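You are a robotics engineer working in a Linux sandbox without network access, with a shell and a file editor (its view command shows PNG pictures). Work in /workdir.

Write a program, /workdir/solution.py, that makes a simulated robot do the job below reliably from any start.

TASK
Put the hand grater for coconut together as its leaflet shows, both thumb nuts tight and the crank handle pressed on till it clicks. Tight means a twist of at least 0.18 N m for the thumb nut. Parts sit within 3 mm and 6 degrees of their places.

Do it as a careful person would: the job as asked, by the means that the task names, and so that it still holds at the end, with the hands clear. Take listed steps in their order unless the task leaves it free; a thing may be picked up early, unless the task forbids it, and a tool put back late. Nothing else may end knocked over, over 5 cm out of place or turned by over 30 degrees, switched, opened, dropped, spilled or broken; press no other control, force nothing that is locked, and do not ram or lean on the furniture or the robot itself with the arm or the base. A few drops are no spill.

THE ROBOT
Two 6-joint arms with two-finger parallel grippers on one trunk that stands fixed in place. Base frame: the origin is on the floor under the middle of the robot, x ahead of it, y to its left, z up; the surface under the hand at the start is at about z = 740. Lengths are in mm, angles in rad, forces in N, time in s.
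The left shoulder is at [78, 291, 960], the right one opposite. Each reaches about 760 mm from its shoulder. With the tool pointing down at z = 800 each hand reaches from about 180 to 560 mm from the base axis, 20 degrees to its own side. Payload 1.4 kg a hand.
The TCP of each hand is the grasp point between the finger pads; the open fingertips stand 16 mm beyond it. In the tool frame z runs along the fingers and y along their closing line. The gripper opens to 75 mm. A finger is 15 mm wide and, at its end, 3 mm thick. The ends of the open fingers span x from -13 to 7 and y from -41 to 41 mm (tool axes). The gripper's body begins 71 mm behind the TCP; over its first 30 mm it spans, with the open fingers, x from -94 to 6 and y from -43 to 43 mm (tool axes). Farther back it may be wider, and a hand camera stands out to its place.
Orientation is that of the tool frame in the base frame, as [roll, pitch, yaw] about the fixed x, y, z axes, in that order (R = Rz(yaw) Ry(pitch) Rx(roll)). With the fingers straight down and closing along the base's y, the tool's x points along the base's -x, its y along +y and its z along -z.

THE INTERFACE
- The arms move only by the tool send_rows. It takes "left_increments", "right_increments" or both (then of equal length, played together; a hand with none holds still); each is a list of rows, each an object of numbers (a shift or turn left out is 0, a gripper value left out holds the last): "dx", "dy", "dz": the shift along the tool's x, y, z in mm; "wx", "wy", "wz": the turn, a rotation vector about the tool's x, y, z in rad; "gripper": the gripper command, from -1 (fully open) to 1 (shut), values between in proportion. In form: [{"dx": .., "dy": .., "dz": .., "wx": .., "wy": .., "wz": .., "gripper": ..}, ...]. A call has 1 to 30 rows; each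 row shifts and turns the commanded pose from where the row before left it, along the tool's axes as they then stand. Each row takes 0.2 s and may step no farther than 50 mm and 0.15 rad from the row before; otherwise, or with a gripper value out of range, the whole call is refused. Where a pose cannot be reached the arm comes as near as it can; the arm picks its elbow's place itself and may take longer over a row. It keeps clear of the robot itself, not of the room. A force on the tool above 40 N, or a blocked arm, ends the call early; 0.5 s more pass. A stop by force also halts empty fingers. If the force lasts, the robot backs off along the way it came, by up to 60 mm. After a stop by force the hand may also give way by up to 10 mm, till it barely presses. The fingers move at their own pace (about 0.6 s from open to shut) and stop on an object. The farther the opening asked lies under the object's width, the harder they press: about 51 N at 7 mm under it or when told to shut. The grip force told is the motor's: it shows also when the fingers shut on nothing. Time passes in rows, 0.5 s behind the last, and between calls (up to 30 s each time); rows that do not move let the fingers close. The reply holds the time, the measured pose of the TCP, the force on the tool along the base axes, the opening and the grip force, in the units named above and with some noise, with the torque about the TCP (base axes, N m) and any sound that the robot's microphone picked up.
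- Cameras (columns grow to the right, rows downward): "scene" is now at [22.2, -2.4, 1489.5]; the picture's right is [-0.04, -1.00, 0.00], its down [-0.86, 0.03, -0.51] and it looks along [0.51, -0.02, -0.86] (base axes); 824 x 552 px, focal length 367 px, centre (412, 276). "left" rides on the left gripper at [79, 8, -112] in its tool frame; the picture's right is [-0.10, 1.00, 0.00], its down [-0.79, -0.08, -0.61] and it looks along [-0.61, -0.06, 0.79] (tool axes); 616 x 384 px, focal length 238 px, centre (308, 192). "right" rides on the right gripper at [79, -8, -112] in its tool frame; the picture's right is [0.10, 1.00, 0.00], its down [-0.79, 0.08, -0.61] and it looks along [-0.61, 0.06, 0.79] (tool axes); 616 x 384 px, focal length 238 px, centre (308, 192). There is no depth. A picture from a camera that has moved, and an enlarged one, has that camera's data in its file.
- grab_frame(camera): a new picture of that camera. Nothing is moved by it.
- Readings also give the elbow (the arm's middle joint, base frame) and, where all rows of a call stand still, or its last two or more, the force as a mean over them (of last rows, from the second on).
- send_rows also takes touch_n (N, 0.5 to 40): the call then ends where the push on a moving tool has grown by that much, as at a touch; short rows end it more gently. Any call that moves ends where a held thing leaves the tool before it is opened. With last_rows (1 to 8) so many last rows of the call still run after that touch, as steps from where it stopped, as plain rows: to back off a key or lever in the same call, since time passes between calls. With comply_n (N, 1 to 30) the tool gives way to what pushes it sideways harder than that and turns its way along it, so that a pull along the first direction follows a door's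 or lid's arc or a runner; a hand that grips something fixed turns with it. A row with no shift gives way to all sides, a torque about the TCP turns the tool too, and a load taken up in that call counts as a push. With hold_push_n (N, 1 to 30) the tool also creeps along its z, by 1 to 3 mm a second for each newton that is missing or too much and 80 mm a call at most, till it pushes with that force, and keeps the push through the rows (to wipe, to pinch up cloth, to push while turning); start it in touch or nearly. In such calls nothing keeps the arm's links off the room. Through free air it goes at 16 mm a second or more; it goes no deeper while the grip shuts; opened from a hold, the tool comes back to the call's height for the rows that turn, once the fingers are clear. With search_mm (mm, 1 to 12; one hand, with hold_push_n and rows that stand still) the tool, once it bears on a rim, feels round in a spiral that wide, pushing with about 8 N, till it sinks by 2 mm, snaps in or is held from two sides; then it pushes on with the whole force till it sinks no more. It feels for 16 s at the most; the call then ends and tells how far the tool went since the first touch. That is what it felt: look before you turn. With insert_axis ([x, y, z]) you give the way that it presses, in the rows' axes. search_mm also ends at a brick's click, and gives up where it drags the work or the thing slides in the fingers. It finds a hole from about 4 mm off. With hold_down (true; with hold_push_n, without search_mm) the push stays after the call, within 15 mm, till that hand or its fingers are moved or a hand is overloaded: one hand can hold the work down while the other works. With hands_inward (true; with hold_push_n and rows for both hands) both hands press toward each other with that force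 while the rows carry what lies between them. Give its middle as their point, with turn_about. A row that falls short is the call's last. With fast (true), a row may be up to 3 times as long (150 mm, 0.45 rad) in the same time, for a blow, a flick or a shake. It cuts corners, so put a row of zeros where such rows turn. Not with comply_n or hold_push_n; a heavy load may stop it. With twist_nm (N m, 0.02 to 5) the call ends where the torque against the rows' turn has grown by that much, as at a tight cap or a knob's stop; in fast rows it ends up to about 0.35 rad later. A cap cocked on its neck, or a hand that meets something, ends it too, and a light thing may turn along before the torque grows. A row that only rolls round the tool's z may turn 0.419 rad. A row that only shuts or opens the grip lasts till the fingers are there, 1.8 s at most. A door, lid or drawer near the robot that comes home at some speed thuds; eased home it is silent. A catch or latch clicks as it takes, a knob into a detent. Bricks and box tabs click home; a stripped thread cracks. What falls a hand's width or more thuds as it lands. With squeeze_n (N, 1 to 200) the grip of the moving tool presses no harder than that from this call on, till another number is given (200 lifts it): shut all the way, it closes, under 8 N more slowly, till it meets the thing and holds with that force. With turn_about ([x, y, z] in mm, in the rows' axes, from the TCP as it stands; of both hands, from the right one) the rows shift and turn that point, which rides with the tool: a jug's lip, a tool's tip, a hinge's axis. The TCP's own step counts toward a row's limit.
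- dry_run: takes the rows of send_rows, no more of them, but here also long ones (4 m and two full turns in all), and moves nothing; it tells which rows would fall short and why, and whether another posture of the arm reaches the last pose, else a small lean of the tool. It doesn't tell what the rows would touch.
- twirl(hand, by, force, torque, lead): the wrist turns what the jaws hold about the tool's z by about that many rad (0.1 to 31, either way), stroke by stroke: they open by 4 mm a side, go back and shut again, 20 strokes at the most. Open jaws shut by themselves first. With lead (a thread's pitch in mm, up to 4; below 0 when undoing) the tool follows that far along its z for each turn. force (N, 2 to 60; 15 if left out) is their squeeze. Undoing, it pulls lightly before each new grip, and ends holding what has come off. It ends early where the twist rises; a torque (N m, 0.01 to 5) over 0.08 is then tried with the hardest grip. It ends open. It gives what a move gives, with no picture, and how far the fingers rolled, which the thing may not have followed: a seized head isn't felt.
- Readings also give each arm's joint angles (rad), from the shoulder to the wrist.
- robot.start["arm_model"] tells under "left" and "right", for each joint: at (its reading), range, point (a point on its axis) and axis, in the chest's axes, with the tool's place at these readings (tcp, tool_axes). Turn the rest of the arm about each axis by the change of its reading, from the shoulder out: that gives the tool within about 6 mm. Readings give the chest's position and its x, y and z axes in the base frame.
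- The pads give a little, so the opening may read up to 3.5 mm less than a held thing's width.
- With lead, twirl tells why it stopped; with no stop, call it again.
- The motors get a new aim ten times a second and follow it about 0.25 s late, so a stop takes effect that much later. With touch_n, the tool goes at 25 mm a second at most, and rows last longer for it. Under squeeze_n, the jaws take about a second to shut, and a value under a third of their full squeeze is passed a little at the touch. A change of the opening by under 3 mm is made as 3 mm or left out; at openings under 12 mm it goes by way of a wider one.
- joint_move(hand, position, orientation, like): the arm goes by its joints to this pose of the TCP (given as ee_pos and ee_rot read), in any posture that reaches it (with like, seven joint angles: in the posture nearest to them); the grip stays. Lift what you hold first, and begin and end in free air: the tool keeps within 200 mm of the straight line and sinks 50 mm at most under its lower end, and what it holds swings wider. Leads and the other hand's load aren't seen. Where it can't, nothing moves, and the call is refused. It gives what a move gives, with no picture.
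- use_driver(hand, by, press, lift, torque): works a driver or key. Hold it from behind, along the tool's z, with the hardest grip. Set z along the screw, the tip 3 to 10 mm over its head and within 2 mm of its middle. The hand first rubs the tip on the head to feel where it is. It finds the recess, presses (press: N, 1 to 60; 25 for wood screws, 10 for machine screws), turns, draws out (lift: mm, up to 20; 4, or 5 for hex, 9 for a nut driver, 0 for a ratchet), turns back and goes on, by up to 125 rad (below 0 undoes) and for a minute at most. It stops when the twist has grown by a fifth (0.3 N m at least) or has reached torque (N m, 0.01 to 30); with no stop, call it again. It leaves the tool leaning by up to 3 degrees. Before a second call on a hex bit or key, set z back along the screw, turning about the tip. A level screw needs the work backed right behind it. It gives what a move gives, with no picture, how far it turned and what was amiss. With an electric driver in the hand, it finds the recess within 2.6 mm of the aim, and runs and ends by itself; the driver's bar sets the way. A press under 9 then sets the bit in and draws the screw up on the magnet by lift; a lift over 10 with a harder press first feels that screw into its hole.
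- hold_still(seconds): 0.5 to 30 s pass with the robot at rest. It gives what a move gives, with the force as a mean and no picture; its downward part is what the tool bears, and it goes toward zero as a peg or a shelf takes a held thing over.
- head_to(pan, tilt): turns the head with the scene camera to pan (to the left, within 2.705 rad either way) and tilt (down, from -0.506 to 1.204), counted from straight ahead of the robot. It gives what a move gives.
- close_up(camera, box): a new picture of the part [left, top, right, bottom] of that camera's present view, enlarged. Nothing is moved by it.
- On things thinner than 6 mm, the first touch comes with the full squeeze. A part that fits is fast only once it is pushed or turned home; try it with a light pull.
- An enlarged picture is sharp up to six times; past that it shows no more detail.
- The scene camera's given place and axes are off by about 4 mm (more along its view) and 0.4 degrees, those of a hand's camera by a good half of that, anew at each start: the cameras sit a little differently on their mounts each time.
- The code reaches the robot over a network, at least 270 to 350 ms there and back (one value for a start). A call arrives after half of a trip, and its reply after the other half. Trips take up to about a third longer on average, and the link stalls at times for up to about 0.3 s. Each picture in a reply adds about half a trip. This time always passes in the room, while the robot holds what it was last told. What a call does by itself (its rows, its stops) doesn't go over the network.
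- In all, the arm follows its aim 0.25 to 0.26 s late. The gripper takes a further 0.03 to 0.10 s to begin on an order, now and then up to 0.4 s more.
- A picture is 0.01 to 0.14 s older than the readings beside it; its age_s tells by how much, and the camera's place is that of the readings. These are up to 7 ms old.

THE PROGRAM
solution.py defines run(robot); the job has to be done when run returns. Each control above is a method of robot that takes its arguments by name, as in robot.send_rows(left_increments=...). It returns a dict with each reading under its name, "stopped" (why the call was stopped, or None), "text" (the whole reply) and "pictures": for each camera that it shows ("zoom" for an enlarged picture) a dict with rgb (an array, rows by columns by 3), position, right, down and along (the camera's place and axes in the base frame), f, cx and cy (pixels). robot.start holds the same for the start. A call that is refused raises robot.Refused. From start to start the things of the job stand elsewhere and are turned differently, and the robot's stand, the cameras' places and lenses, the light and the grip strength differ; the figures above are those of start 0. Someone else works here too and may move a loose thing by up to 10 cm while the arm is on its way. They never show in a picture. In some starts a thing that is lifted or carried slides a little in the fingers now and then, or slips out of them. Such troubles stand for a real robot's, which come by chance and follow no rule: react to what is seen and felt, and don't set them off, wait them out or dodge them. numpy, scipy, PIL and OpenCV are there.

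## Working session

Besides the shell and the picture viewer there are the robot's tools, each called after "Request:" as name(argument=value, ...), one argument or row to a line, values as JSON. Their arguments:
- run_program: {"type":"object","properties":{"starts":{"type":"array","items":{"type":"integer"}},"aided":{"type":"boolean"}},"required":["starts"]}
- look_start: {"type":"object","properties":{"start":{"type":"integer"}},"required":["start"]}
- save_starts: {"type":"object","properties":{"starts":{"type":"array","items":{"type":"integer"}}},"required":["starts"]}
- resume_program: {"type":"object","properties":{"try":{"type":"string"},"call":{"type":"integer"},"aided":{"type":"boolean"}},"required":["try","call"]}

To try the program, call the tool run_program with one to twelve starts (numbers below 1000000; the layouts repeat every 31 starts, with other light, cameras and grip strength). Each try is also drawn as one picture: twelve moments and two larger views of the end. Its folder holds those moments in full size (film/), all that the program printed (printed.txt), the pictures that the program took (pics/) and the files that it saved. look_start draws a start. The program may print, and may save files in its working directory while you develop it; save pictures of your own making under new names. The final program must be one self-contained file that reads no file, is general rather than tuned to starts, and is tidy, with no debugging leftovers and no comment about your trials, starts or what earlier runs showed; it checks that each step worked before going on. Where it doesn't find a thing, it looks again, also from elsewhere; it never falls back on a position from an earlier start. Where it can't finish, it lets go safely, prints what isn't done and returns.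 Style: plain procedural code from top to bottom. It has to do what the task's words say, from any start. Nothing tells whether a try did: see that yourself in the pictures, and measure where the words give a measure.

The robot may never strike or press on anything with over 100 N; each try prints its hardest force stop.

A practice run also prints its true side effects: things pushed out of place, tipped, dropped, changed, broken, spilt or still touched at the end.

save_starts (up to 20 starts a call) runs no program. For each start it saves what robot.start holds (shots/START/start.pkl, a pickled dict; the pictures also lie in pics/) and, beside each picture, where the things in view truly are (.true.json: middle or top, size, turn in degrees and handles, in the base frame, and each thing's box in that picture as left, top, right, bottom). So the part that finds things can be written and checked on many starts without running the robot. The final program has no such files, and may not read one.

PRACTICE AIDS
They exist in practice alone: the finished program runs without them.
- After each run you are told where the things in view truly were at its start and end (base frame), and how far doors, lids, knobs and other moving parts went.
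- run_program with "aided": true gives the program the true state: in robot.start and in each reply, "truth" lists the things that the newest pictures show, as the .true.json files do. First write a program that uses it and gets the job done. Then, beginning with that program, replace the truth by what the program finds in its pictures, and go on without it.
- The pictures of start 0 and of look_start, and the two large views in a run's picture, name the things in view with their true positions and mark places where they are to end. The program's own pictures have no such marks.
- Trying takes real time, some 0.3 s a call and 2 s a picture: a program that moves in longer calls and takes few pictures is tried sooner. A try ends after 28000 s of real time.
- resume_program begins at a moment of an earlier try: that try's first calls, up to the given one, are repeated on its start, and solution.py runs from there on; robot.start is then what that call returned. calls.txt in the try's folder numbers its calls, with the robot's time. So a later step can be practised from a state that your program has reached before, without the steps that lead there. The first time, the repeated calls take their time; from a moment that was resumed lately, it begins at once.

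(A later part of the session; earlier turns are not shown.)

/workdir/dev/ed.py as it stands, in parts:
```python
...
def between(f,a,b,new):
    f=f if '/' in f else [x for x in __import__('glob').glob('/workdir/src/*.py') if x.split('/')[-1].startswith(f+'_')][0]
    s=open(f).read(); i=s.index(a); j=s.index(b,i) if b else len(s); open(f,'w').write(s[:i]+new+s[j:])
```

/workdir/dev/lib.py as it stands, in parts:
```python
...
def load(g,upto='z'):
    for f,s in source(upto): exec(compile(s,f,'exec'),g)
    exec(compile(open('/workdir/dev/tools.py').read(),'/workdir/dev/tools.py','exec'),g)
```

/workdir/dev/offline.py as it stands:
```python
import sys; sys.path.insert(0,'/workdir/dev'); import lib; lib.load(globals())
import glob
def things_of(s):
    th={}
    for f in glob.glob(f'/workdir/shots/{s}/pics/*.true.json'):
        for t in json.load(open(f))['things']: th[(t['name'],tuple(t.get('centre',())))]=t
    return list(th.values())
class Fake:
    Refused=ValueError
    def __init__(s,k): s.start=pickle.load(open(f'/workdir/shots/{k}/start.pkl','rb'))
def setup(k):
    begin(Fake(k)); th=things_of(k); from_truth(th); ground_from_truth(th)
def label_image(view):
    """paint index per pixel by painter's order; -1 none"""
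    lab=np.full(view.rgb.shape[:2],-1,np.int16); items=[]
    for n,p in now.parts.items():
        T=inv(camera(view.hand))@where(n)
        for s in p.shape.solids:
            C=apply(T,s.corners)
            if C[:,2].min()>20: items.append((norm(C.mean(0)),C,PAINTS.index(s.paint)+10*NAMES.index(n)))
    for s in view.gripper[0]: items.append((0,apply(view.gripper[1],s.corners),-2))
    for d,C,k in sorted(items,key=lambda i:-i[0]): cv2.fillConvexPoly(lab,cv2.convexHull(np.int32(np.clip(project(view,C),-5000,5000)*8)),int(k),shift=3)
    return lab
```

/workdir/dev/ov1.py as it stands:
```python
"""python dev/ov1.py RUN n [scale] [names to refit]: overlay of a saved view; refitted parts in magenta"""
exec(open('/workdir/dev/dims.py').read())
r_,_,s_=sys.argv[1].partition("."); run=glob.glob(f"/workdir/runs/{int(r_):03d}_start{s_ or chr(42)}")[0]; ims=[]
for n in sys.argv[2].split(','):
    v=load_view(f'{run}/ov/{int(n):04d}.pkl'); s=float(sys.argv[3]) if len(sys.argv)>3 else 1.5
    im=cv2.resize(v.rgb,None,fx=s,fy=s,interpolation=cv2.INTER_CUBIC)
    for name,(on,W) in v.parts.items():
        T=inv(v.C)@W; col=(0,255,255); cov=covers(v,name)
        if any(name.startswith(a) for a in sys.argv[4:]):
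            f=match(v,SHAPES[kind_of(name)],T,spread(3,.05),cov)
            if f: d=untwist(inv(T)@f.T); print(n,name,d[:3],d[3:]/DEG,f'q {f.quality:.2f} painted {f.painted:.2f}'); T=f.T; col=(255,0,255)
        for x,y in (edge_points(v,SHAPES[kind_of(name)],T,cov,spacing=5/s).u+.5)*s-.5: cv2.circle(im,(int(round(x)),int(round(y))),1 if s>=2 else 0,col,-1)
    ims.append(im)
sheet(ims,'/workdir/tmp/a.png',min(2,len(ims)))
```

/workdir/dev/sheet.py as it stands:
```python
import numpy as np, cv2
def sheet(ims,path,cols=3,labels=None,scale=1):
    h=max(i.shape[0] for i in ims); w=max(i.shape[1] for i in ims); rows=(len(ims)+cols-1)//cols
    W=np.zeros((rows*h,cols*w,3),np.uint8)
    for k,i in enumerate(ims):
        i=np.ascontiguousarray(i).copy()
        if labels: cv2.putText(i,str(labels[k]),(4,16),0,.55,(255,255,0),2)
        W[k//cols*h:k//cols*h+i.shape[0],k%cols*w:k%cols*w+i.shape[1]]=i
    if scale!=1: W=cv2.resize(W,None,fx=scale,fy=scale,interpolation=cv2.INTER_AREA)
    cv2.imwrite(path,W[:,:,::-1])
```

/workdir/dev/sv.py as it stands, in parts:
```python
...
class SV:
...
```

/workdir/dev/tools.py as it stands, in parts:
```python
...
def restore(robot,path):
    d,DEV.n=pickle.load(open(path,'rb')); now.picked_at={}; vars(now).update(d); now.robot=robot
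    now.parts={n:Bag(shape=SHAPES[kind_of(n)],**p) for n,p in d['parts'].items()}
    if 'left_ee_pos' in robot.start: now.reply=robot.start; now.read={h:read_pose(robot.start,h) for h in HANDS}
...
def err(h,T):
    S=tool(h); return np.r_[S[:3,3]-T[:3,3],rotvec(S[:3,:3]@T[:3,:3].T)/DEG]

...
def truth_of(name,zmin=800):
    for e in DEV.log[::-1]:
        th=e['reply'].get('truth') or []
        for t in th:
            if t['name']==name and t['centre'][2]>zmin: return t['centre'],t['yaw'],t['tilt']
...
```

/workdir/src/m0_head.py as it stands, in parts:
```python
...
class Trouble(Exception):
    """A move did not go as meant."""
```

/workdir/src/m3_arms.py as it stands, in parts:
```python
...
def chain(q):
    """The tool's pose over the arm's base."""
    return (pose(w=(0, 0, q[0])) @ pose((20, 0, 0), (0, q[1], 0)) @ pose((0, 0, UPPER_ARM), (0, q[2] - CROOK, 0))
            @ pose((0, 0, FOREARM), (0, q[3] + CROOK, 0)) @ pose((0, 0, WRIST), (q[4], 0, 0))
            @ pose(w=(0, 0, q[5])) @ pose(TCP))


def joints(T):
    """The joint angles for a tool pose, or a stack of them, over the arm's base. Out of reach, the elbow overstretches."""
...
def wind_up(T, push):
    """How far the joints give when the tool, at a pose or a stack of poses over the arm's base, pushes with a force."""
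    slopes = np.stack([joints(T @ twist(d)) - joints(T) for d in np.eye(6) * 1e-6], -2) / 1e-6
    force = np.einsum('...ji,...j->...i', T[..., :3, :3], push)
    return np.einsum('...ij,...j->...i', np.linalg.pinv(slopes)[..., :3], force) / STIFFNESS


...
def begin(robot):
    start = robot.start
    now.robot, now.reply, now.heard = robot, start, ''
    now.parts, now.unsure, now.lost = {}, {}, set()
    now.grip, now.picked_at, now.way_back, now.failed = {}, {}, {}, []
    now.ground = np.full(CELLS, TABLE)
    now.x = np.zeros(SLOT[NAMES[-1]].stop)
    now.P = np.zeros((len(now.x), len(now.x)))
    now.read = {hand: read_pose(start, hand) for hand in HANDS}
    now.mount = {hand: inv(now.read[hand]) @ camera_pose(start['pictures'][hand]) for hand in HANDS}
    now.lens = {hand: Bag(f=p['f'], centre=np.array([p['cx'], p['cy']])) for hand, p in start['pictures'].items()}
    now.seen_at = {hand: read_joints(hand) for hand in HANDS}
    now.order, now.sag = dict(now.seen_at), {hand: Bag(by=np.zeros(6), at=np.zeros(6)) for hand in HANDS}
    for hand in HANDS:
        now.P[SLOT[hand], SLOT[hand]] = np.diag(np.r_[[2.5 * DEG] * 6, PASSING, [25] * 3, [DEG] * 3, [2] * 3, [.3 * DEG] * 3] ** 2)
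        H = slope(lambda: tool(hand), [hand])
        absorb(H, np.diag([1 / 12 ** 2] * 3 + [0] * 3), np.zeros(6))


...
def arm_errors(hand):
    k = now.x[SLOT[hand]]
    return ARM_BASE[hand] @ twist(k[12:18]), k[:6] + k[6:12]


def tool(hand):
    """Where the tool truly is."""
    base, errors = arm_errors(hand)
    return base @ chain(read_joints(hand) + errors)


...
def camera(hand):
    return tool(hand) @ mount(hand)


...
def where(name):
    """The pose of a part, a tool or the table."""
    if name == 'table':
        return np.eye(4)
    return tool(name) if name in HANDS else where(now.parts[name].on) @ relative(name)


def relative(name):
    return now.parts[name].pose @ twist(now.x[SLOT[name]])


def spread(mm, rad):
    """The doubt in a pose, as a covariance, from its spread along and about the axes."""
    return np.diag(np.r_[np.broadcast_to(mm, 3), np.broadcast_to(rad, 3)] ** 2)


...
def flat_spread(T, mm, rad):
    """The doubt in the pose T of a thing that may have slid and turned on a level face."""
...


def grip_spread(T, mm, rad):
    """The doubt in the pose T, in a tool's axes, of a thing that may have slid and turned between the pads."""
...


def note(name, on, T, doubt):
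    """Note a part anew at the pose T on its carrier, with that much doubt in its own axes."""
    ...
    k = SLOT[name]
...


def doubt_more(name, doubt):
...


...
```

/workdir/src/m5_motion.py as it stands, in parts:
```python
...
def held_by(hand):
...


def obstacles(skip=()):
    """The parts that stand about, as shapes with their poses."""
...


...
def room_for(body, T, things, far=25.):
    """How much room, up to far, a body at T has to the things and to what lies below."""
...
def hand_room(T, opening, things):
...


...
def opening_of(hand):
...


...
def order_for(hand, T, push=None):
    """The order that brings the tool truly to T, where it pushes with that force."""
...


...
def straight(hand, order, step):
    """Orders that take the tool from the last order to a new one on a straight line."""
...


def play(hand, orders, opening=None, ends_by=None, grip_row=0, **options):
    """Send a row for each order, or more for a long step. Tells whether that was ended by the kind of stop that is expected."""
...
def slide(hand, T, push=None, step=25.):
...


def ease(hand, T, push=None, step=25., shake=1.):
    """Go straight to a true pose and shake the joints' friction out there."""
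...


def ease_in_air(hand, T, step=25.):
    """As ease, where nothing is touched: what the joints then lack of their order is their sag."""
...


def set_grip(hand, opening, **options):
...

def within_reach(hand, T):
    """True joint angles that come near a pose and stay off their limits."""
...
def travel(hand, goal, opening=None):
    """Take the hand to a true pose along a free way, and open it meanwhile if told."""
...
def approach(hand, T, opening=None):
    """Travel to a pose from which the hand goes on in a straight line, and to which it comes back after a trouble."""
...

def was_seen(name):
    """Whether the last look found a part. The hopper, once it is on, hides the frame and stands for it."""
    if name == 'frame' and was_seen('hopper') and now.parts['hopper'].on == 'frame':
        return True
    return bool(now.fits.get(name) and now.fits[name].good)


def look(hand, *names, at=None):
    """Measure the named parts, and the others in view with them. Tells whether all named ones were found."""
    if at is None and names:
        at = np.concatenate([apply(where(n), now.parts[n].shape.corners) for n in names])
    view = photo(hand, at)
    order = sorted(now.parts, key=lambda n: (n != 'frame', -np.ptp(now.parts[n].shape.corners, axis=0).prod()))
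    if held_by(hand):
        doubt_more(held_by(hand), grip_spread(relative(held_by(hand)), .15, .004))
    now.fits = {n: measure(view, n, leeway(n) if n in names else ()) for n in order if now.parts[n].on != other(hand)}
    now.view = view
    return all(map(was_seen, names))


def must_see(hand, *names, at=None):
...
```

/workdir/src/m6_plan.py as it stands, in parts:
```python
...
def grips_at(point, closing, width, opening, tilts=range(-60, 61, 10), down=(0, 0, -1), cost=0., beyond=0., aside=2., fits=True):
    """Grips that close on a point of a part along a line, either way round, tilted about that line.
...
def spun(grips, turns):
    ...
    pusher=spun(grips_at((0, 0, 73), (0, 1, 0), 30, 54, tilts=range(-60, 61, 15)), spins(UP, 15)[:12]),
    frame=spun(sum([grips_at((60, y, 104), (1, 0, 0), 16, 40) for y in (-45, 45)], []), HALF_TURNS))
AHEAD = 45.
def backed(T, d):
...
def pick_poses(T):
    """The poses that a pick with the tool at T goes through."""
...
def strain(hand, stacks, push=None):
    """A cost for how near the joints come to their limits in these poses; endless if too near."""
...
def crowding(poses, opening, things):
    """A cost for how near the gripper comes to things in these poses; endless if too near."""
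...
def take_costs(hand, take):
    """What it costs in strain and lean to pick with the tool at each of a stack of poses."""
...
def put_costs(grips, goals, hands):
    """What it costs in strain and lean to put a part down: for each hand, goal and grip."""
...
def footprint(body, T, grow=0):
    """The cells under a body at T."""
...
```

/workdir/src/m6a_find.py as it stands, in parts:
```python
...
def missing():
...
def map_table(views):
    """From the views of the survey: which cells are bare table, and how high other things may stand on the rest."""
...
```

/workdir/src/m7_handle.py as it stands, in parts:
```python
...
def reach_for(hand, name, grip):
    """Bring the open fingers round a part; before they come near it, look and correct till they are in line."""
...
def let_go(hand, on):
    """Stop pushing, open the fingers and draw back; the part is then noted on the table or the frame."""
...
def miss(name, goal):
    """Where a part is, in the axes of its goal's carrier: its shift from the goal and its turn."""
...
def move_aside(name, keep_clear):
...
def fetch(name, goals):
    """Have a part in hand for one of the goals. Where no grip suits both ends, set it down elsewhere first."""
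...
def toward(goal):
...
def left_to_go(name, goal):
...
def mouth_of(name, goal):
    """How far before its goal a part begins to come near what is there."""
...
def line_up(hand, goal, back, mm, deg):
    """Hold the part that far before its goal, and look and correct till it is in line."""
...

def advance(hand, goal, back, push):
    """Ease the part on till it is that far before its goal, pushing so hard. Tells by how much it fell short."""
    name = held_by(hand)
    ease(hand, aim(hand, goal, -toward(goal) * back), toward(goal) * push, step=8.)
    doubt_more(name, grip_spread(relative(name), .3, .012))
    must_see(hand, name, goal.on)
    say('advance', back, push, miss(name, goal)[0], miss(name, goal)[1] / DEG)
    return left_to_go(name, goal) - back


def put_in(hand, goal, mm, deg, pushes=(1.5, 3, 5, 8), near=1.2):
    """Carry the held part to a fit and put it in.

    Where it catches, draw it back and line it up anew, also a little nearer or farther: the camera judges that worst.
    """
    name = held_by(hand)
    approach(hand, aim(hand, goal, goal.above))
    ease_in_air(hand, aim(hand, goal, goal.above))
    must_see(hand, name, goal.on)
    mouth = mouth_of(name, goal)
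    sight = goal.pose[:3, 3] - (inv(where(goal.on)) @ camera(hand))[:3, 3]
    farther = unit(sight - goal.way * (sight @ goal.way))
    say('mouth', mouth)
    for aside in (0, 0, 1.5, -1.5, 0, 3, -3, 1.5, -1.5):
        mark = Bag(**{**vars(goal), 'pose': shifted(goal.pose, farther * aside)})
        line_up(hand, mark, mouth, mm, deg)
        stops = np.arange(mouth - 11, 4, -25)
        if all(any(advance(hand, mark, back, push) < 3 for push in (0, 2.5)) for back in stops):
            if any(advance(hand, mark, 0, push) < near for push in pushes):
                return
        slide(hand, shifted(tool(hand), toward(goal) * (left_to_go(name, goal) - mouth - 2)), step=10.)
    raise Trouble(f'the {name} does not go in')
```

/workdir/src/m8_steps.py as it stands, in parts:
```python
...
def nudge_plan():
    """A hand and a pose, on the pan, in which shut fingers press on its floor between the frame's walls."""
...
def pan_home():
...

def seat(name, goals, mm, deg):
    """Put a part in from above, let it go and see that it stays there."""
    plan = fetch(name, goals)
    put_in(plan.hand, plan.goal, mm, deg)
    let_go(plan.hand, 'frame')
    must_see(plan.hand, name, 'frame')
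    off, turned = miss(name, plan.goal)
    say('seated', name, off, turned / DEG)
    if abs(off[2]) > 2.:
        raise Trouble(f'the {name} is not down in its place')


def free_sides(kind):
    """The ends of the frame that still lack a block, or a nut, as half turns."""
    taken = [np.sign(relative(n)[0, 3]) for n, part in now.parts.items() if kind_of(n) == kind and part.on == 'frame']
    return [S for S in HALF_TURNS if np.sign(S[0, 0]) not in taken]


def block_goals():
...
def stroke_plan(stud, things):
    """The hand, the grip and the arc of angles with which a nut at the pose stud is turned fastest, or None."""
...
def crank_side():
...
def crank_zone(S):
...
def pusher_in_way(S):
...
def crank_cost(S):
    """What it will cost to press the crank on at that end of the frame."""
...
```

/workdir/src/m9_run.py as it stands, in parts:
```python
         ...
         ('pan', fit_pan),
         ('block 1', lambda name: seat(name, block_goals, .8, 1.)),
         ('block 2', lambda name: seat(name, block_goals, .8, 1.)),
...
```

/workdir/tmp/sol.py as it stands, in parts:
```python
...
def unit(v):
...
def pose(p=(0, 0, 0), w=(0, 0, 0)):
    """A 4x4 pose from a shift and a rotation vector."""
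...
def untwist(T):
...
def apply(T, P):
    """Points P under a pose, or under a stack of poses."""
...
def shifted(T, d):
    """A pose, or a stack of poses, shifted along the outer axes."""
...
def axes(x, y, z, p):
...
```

```bash
cd /workdir; python dev/ov1.py 37.6 298 1.2; cp tmp/a.png tmp/b1.png; python dev/ov1.py 37.12 226 1.2; cp tmp/a.png tmp/b2.png; python dev/ov1.py 37.1 286 1.2; cp tmp/a.png tmp/b3.png;  python dev/ov1.py 37.5 247 1.2; python -c "
import sys;sys.path.insert(0,'dev')
from sheet import sheet
import cv2
sheet([cv2.imread('tmp/'+f)[...,::-1] for f in ('b1.png','b2.png','b3.png','a.png')],'tmp/a.png',2)"; awk '/PLAN hopper/{p=1} /DONE hopper/{p=0} p' runs/037_start12/dbg.txt | grep -E "line up|advance|seated|TROU" | sed -E 's/ +/ /g; s/\[ /[/g' | cut -c1-90
```

```text
[224|365] line up [-0.64 0.62 18.21] [0.44 0.35 0.03]
[226|369] line up [-0.36 0.6 20.01] [0.35 0.17 0.05]
[228|372] advance 9.0 0 [2.26 -4.44 18.67] [-1.25 -0.66 0.08]
[230|376] advance 9.0 2.5 [1.86 -3.99 17.54] [-1.2 -1.01 -0.27]
[233|381] line up [1.09 0.77 17.55] [-0. 0.01 0.2 ]
[235|384] line up [0.99 0.4 20.92] [-0.07 -0.05 0.05]
[237|388] line up [0.15 -1. 20.09] [-0.09 -0. 0.08]
[239|392] advance 9.0 0 [0.46 0.18 11.18] [-0.01 -0.34 -0.04]
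[241|396] advance 0 1.5 [-0.02 1.11 0.31] [0.29 -0.04 0.21]
[245|400] seated hopper [-0.53 -0.22 2.29] [-0.24 -0.31 -0.28]
[245|400] TROUBLE hopper the hopper is not down in its place
[263|428] line up [-0.11 0.82 18.54] [0.44 0.11 -0.13]
[265|432] line up [0.5 0.33 21.04] [0.04 -0.15 -0.02]
[267|435] advance 10.0 0 [0.18 0.56 10.27] [0.17 0.05 0.27]
[269|439] advance 0 1.5 [0.09 1.31 0.52] [0.09 0.02 0.21]
[273|444] seated hopper [0.53 1.96 0.88] [0.03 -0.01 0.01]
```

View /workdir/tmp/a.png

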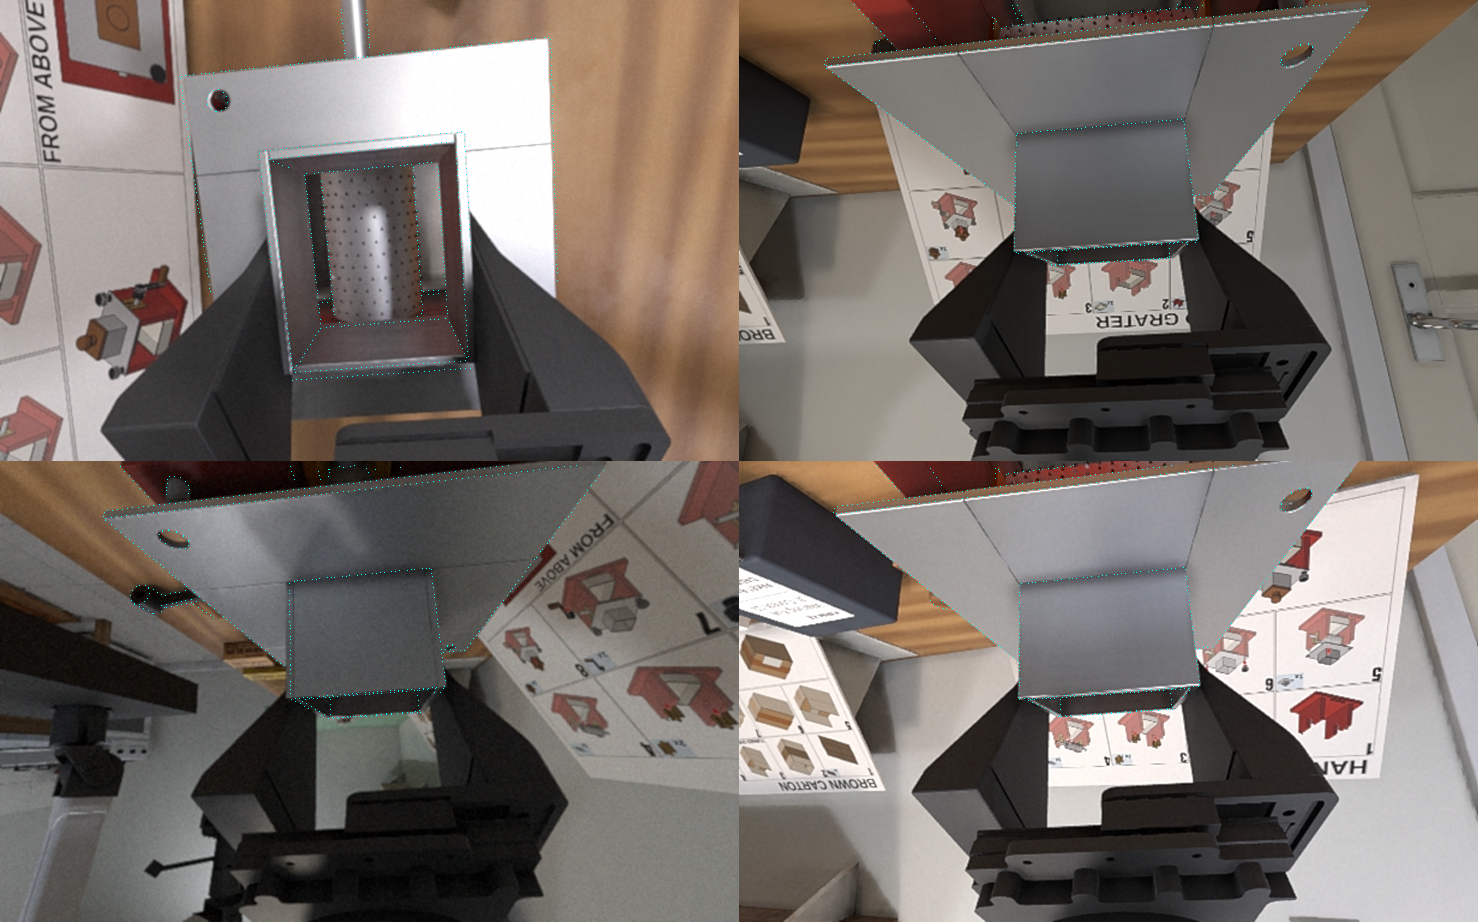

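```bash
cd /workdir; python - <<'E'
import sys; sys.path.insert(0,'dev'); from ed import *
between('m5','def was_seen','def look(','''def fitted(name):
    return bool(now.fits.get(name) and now.fits[name].good)


def was_seen(name):
    """Whether the last look found a part. The hopper, once it is over the frame, hides it and stands for it."""
    return fitted(name) or name == 'frame' and fitted('hopper') and now.parts['hopper'].on != 'table'


''')
between('m7','def advance','','''def advance(hand, goal, back, push):
    """Ease the part on till it is that far before its goal, pushing so hard. Tells by how much it fell short."""
    name = held_by(hand)
    ease(hand, aim(hand, goal, -toward(goal) * back), toward(goal) * push, step=8.)
    doubt_more(name, grip_spread(relative(name), .3, .012))
    must_see(hand, name, goal.on)
    say('advance', back, push, miss(name, goal)[0], miss(name, goal)[1] / DEG)
    return left_to_go(name, goal) - back


def stir(hand, goal):
    """Press a part that has caught lightly on, and feel round for the way in. Friction makes the spiral narrower."""
    way = toward(goal)
    T = aim(hand, goal, way * (2 - left_to_go(held_by(hand), goal)))
    across = unit(np.cross(way, (1, 1, 1)))
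    play(hand, [order_for(hand, shifted(T, rot(way * .66 * k) @ across * (3.5 + .18 * k)), way) for k in range(29)])


def work_in(hand, goal, back, pushes, near):
    """Bring the part that far before its goal, with these pushes in turn. Tells whether it got there."""
    for tries, push in enumerate(pushes):
        if tries == 1:
            stir(hand, goal)
        short = advance(hand, goal, back, push)
        if short < -3.5 - 3 * bool(back) or norm(np.cross(miss(held_by(hand), goal)[0], goal.way)) > 6:
            return False
        if short < near:
            return True
    return False


def peek(hand, goal):
    """A wide part hides its place, so look at that from one side first."""
    places = [shifted(aim(hand, goal, goal.above) @ pose((0, side, 0)), UP * 20) for side in (130, -130)]
    for T in sorted(places, key=lambda T: gap(T, tool(hand))[0]):
        T = arm_errors(hand)[0] @ chain(within_reach(hand, T))
        if min(hand_room(T, 75, obstacles()), room_for(SHAPES['hopper'], T @ relative('hopper'), obstacles())) > 12:
            travel(hand, T)
            must_see(hand, 'hopper', 'frame')
            if fitted('frame'):
                return
    now.lost.add('frame')
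    raise Trouble(f'the {hand} camera does not find the frame')


def put_in(hand, goal, mm, deg, pushes=(1.5, 3, 5, 8), near=1.2):
    """Carry the held part to a fit and put it in.

    Where it catches, draw it back and line it up anew, also a little nearer or farther: the camera judges that worst.
    """
    name = held_by(hand)
    if name == 'hopper':
        peek(hand, goal)
    approach(hand, aim(hand, goal, goal.above))
    ease_in_air(hand, aim(hand, goal, goal.above))
    must_see(hand, name, goal.on)
    mouth = mouth_of(name, goal)
    sight = goal.pose[:3, 3] - (inv(where(goal.on)) @ camera(hand))[:3, 3]
    farther = unit(sight - goal.way * (sight @ goal.way))
    say('mouth', mouth)
    for aside in (0, 1.5, -1.5, 0, 3, -3):
        mark = Bag(**{**vars(goal), 'pose': shifted(goal.pose, farther * aside)})
        line_up(hand, mark, mouth, mm, deg)
        if (all(work_in(hand, mark, back, (0, 1, 2.5), 3) for back in np.arange(mouth - 11, 4, -25))
                and work_in(hand, mark, 0, pushes, near)):
            return
        slide(hand, shifted(tool(hand), toward(goal) * (left_to_go(name, goal) - mouth - 2)), step=10.)
    raise Trouble(f'the {name} does not go in')
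''')
between('m8','def seat(','def free_sides','''def seat(name, goals, deg=1., near=1.2):
    """Put a part in from above, let it go and see that it stays there."""
    plan = fetch(name, goals)
    put_in(plan.hand, plan.goal, .8, deg, near=near)
    let_go(plan.hand, 'frame')
    must_see(plan.hand, name, 'frame')
    off, turned = miss(name, plan.goal)
    say('seated', name, off, turned / DEG)
    if abs(off[2]) > near + 1:
        raise Trouble(f'the {name} is not down in its place')
    note(name, 'frame', inv(where('frame')) @ where(plan.goal.on) @ plan.goal.pose, spread(.7, .01))


''')
open('src/m8a_tow.py','w').write('''# ---------------------------------------------------------------- drawing the frame nearer
#
# The thumb nuts are hard to fit with the arm stretched, so a frame that stands far off is slid into easy reach.

EASY_REACH, LIFT = 475., 8.


def farthest_stud(shift):
    studs = apply(where('frame'), [(60, 55, 0), (-60, -55, 0)]) + shift
    return np.min([norm((studs - ARM_BASE[hand][:3, 3])[:, :2], axis=1) for hand in HANDS], 0).max()


def corridor(shift):
    """The cells that the frame comes near when it is slid by that much."""
    corners = apply(where('frame'), SHAPES['frame'].solids[0].corners)
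    return footprint(Bag(corners=np.r_[corners, corners + shift]), np.eye(4), 2)


def tow_grip(shift, skip):
    """The best hand and grip to slide the frame by that much, or None. The named parts will be out of the way."""
    take = where('frame') @ np.array([grip.T for grip in GRIPS['frame']])
    load = [name for name, part in now.parts.items() if part.on == 'frame']
    pull, best = unit(shift) * (10 + 2 * len(load)) + UP * LIFT, None
    things, others = obstacles(skip), obstacles([*skip, *load, 'frame'])
    for hand in HANDS:
        bent = np.abs([wind_up(inv(ARM_BASE[hand]) @ shifted(take, shift * s), pull) for s in (0, 1)]).max((0, 2))
        costs = (take_costs(hand, take) + strain(hand, [take, shifted(take, shift)], pull) + strain(hand, pick_poses(shifted(take, shift)))
                 + np.where(bent < .4, (bent / .2) ** 2, np.inf)
                 + (np.cross(take[:, :3, 3] - where('frame')[:3, 3], unit(shift))[:, 2] / 60) ** 2)
        for k in np.argsort(costs)[:8]:
            if costs[k] < (best.cost if best else np.inf):
                grip = GRIPS['frame'][k]
                cost = costs[k] + crowding(pick_poses(take[k])[:3], grip.opening, things)
                cost += crowding([shifted(take[k], shift * s + UP * dz) for s in (.3, .6, 1) for dz in (0, -12)], grip.opening, others)
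                if cost < (best.cost if best else np.inf):
                    best = Bag(hand=hand, grip=grip, cost=cost, shift=shift, force=pull @ unit(shift), blockers=skip)
    return best


def crank_fits_after(shift):
    frame = now.parts['frame']
    sides, home = [crank_side()] if now.parts['roller'].on == 'frame' else HALF_TURNS, frame.pose
    frame.pose = shifted(home, shift)
    fits = any(crank_cost(S) < np.inf for S in sides)
    frame.pose = home
    return fits


def tow_plan():
    """Where to slide the frame, how, and which parts are in its way; or None if it is best left where it is."""
    def stretch(shift):
        return max(farthest_stud(shift) - EASY_REACH, 0) / 20

    loose = {name: footprint(part.shape, where(name)) for name, part in now.parts.items() if part.on == 'table' and name != 'frame'}
    free, here, choices = now.table & (now.ground <= TABLE), corridor(0), []
    for x, y in product(range(-240, 1, 15), range(-210, 211, 15)):
        shift = np.array([x, y, 0.])
        cost = 1 + stretch(shift) + norm(shift) / 150
        if cost < stretch(0) and free[corridor(shift) & ~here].all():
            way = corridor(shift) & ~here
            blockers = [name for name, cells in loose.items() if (cells & way).any()]
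            choices.append((cost + 1.2 * len(blockers), shift, blockers))
    for cost, shift, blockers in sorted(choices, key=lambda choice: choice[0])[:40]:
        plan = cost < stretch(0) and tow_grip(shift, blockers)
        if plan and crank_fits_after(shift):
            return plan
    return None


def tow(hand, grip, shift, force):
    """Pinch a wall and pull, as hard as it takes and a little upward, till the frame has come that far."""
    reach_for(hand, 'frame', grip)
    now.failed.pop()
    set_grip(hand, 0, squeeze_n=200)
    if abs(opening_of(hand) - grip.width) > 4:
        raise Trouble('the fingers did not close well on the frame')
    start, frame, most = tool(hand), now.parts['frame'], force + 7
    home, force = frame.pose, force - 6
    for _ in range(24):
        come = (tool(hand)[:3, 3] - start[:3, 3]) * (1, 1, 0)
        if (shift - come) @ unit(shift) < 8:
            break
        step = unit(shift - come) * min(20, norm(shift - come))
        pull = unit(step) * force + UP * LIFT
        blocked = play(hand, straight(hand, order_for(hand, shifted(start, come + step), pull), 12.), ends_by='blocked')
        moved = (tool(hand)[:3, 3] - start[:3, 3]) * (1, 1, 0) - come
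        say('tow', come + moved, force, err(hand, shifted(start, come + moved)), truth_of('grater frame'))
        force += np.clip(.12 * (step - moved) @ unit(step), -2, 2)
        frame.pose = shifted(home, come + moved)
        now.way_back[hand] = backed(shifted(start, come + moved), AHEAD)
        doubt_more('frame', flat_spread(where('frame'), 2, .02))
        if blocked or force > most:
            break
    slide(hand, axes(*start[:3, :3].T, tool(hand)[:3, 3]), step=15.)
    set_grip(hand, grip.opening)
    slide(hand, now.way_back.pop(hand), step=12.)
    must_see(hand, 'frame')


def draw_near():
    """Slide the frame nearer if that is worth it. After a few tries it stays where it is."""
    while now.tows < 3 and (plan := tow_plan()):
        say('TOW', plan.hand, plan.shift, plan.blockers, untwist(plan.grip.T), round(plan.cost, 1), farthest_stud(0), farthest_stud(plan.shift))
        if plan.blockers:
            move_aside(plan.blockers[0], corridor(plan.shift))
        else:
            now.tows += 1
            tow(plan.hand, plan.grip, plan.shift, plan.force)


def fit_block(name):
    if not np.isfinite(put_costs(GRIPS['block'], block_goals(), HANDS)).any():
        draw_near()
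    seat(name, block_goals)


def fit_hopper(name):
    if now.parts[name].on == 'table':
        draw_near()
    seat(name, hopper_goals, .5, 3.)
''')
sub('m3',"now.parts, now.unsure, now.lost = {}, {}, set()","now.parts, now.unsure, now.lost, now.tows = {}, {}, set(), 0")
between('m9',"         ('block 1'","\n\n\ndef run","""         ('block 1', fit_block),
         ('block 2', fit_block),
         ('roller', lambda name: seat(name, roller_goals)),
         ('hopper', fit_hopper),
         ('nut 1', fit_nut),
         ('nut 2', fit_nut),
         ('crank', fit_crank),
         ('pusher', lambda name: seat(name, pusher_goals))]""")
sub('m6',"frame=spun(sum([grips_at((60, y, 104), (1, 0, 0), 16, 40) for y in (-45, 45)], []), HALF_TURNS))","frame=spun(sum([grips_at((60, y, 112), (1, 0, 0), 16, 36) for y in (-50, 50)], []), HALF_TURNS))")
sub('dev/tools.py',"now.picked_at={};","now.picked_at={}; now.tows=0;")
E
cat > tmp/p1.py <<'E'
exec(open('/workdir/dev/offline.py').read())
def say(*a): pass
LOG=[]
def move(name,plan): note(name,'table',plan.goal.T,spread(.1,.001)); LOG.append(f'({name[:3]} {plan.hand[0]}{plan.cost:.0f})')
def tow(hand,grip,shift,force):
    a=farthest_stud(0); now.parts['frame'].pose=shifted(now.parts['frame'].pose,shift); LOG.append(f'TOW {hand[0]}{np.arccos(-grip.T[2,2])/DEG:.0f} {shift[0]:.0f},{shift[1]:.0f} {a:.0f}>{farthest_stud(0):.0f}')
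def pick(hand,name,grip): pass
def virtual(name,goals):
    try: p=fetch(name,goals)
    except Trouble as e: LOG.append(name[:2]+' FAIL '+str(e)); return
    note(name,'frame',inv(where('frame'))@p.goal.T,spread(.1,.001)); LOG.append(f'{name[:2]} {p.hand[0]}{p.cost:.1f}'+(f'/{np.arccos(-p.grip.T[2,2])/DEG:.0f}' if name[:2] in('nu','ho') else '')); return p
def seat(name,goals,*a): virtual(name,goals)
for k in map(int,sys.argv[1].split(',')):
    t0=time.time(); LOG.clear()
    if len(sys.argv)>2:
        exec(open('/workdir/dev/sv.py').read()); say=lambda *a:0
        r=SV(k); restore(r,f'tmp/ck{1000+k}.pkl'); views=pickle.load(open(f'tmp/views{k}.pkl','rb'))
        for v in views: v.joints=joints(inv(ARM_BASE[v.hand])@v.read)
        now.failed=[]
        if missing(): continue
        map_table(views)
    else: setup(k)
    try:
        virtual('pan',pan_goals); p=nudge_plan(); LOG.append('nudge '+(f'{p.hand[0]}{p.cost:.1f}' if p else 'FAIL')); note('pan','frame',pan_home(),spread(.1,.001))
        for n,step in STEPS[2:]:
            if 'nut' in n:
                if virtual(n,nut_goals):
                    p=stroke_plan(where('frame')@pose((*relative(n)[:2,3],NUT_TIGHT)),obstacles([n])); LOG.append(f'[{p.hand[0]}{np.arccos(-p.grip.T[2,2])/DEG:.0f}/{p.first-p.last}]' if p else '[FAIL]')
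            elif n=='crank':
                if pusher_in_way(crank_side()): move_aside('pusher', crank_zone(crank_side()))
                virtual(n,crank_goals)
            else: step(n)
    except Trouble as e: LOG.append('FAIL '+str(e))
    print(f'{k:2d}',*LOG,'%.0fs'%(time.time()-t0),flush=True)
E
(python tmp/p1.py 0,1,2,3,4,5,6,7,8,9 > tmp/o1.txt 2>&1 &  python tmp/p1.py 10,11,12,13,14,15,16,17,18,19 > tmp/o2.txt 2>&1; wait); cat tmp/o1.txt tmp/o2.txt
```

```text
 0 pa l1.5 nudge r1.5 bl r0.9 (blo l1) bl l0.9 ro r1.6 (pus l1) TOW l60 -105,-15 571>469 ho l0.9/30 nu r0.7/15 [r10/140] nu r1.3/30 [r10/140] (cra r3) cr r1.4 pu r1.2 6s
 1 pa l1.3 nudge l0.7 (blo l1) bl l0.6 (blo r2) bl r0.9 ro l2.2 TOW l60 -105,-15 572>474 ho l0.4/20 nu r0.9/15 [l30/150] nu r0.9/15 [r10/130] (cra r2) cr r1.4 pu r1.3 7s
 2 pa l1.6 nudge l1.3 bl l0.7 (rol l1) TOW r40 -75,0 590>521 bl l3.1 ro l1.5 ho l1.5/30 nu r0.8/15 [r30/150] nu r3.3/45 [l40/65] cr l1.4 pu r1.7 3s
 3 pa r1.3 nudge r0.8 bl r1.3 (blo r2) bl r2.0 ro r1.8 TOW r60 -90,0 590>502 ho l3.6/50 nu r0.8/15 [r10/115] nu r1.3/30 [r50/75] cr r1.1 pu r1.3 3s
 4 pa r1.3 nudge r0.6 (blo r1) bl r0.5 bl r0.7 ro r1.3 TOW r60 -75,0 546>471 ho r0.9/30 nu r0.4/0 [r30/140] nu r0.8/15 [r10/150] cr r1.1 pu r1.0 3s
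 5 pa l1.1 nudge l0.8 bl l0.9 (blo l2) bl r0.9 ro r2.7 (nut r1) TOW l60 -105,0 569>475 ho l1.2/20 nu l0.5/0 [l30/150] nu r0.8/15 [r10/120] cr r1.1 pu r1.6 4s
 6 pa l1.2 nudge l0.7 (blo l1) bl l0.8 (blo l2) bl l1.4 ro l2.5 TOW l60 -150,-15 619>491 ho l0.5/10 nu l1.1/15 [l30/150] nu r1.2/30 [l20/110] (pus r1) cr r1.5 pu r1.5 5s
 7 (pan l3) pa r1.8 nudge FAIL (blo l3) bl l2.5 (rol l1) (hop r4) (nut r1) TOW r50 -195,15 678>488 bl l0.8 ro l1.5 ho r1.7/40 nu l0.7/15 [l30/150] nu l1.8/30 [l20/100] cr r2.3 pu r2.9 8s
 8 pa l1.7 nudge l1.0 bl l1.2 bl r1.5 ro l3.7 (nut r1) TOW l60 -150,0 621>487 ho l1.2/30 nu r0.8/15 [l30/150] nu r1.0/15 [r40/85] (pus r1) cr r1.1 pu r1.3 4s
 9 pa l1.2 nudge r0.5 bl r1.0 bl r0.9 ro r2.1 ho l2.6/40 nu r0.9/15 [l30/140] nu r1.2/30 [r40/75] (cra r3) cr r1.4 pu r1.3 9s
10 pa l1.2 nudge l0.5 (blo l1) bl l0.3 bl l0.7 ro l2.0 TOW l60 -30,-30 507>473 ho l0.2/10 nu l0.6/0 [l30/150] nu l1.3/30 [l10/150] (pus l1) cr l1.3 pu l1.0 5s
11 pa l1.1 nudge l0.7 bl l0.9 bl r1.6 ro l2.7 FAIL there is no other place for the hopper 1s
12 pa l1.2 nudge l0.6 bl l0.7 bl l2.0 ro l1.4 TOW l60 -105,0 570>466 ho l2.0/40 nu l1.4/30 [l10/125] nu l2.4/45 [l10/150] cr l1.1 pu l1.1 2s
13 pa l1.3 nudge r0.8 bl r0.9 bl l1.1 ro r1.7 TOW l60 -120,0 581>472 ho l1.0/30 nu r1.0/15 [l30/150] nu r0.9/15 [r10/130] cr r1.2 pu r1.4 2s
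14 pa l1.1 nudge l0.5 bl l2.0 bl l2.3 ro l0.9 ho l0.5/0 nu l0.5/0 [l30/150] nu l1.2/15 [r70/70] cr l1.6 pu l1.5 2s
15 pa l1.1 nudge l0.8 (blo l1) bl l0.9 (blo l2) bl r1.4 ro l1.7 (nut l1) TOW r30 -180,0 623>471 ho l0.5/10 nu r0.8/15 [r10/125] nu l0.4/0 [l30/150] (cra l4) cr l1.7 pu r1.3 7s
16 pa l1.0 nudge l0.5 bl l2.3 (blo l1) bl l0.5 ro l1.1 TOW r60 -60,0 523>466 ho l0.3/0 nu l0.5/0 [l30/150] nu l1.4/30 [l10/150] cr l1.7 pu l1.0 4s
17 pa l1.9 nudge r0.5 bl r1.2 (blo l3) bl l0.8 ro r2.9 ho l1.5/30 nu r0.8/0 [l30/150] nu r0.8/15 [r40/85] (pus r1) (cra r3) cr r1.4 pu r1.2 5s
18 pa l1.1 nudge l0.5 bl l0.5 bl l0.5 ro l1.0 TOW l60 -60,0 528>469 ho l0.7/20 nu l0.4/0 [l30/150] nu l0.8/15 [l10/150] cr l1.5 pu l1.2 2s
19 pa l1.3 nudge r0.7 bl r0.8 bl l1.6 ro r2.4 TOW l60 -90,0 559>473 ho l1.8/40 nu r0.8/0 [r10/140] nu r0.9/15 [r10/130] cr r1.1 pu r1.2 2s
```

```bash
cd /workdir && wc -l src/*.py
```

```text
   28 src/m0_head.py
  133 src/m1_geometry.py
   75 src/m2_parts.py
  211 src/m3_arms.py
  192 src/m4_vision.py
  256 src/m5_motion.py
  183 src/m6_plan.py
  279 src/m6a_find.py
  235 src/m7_handle.py
  306 src/m8_steps.py
  120 src/m8a_tow.py
  113 src/m9_run.py
 2131 total
```

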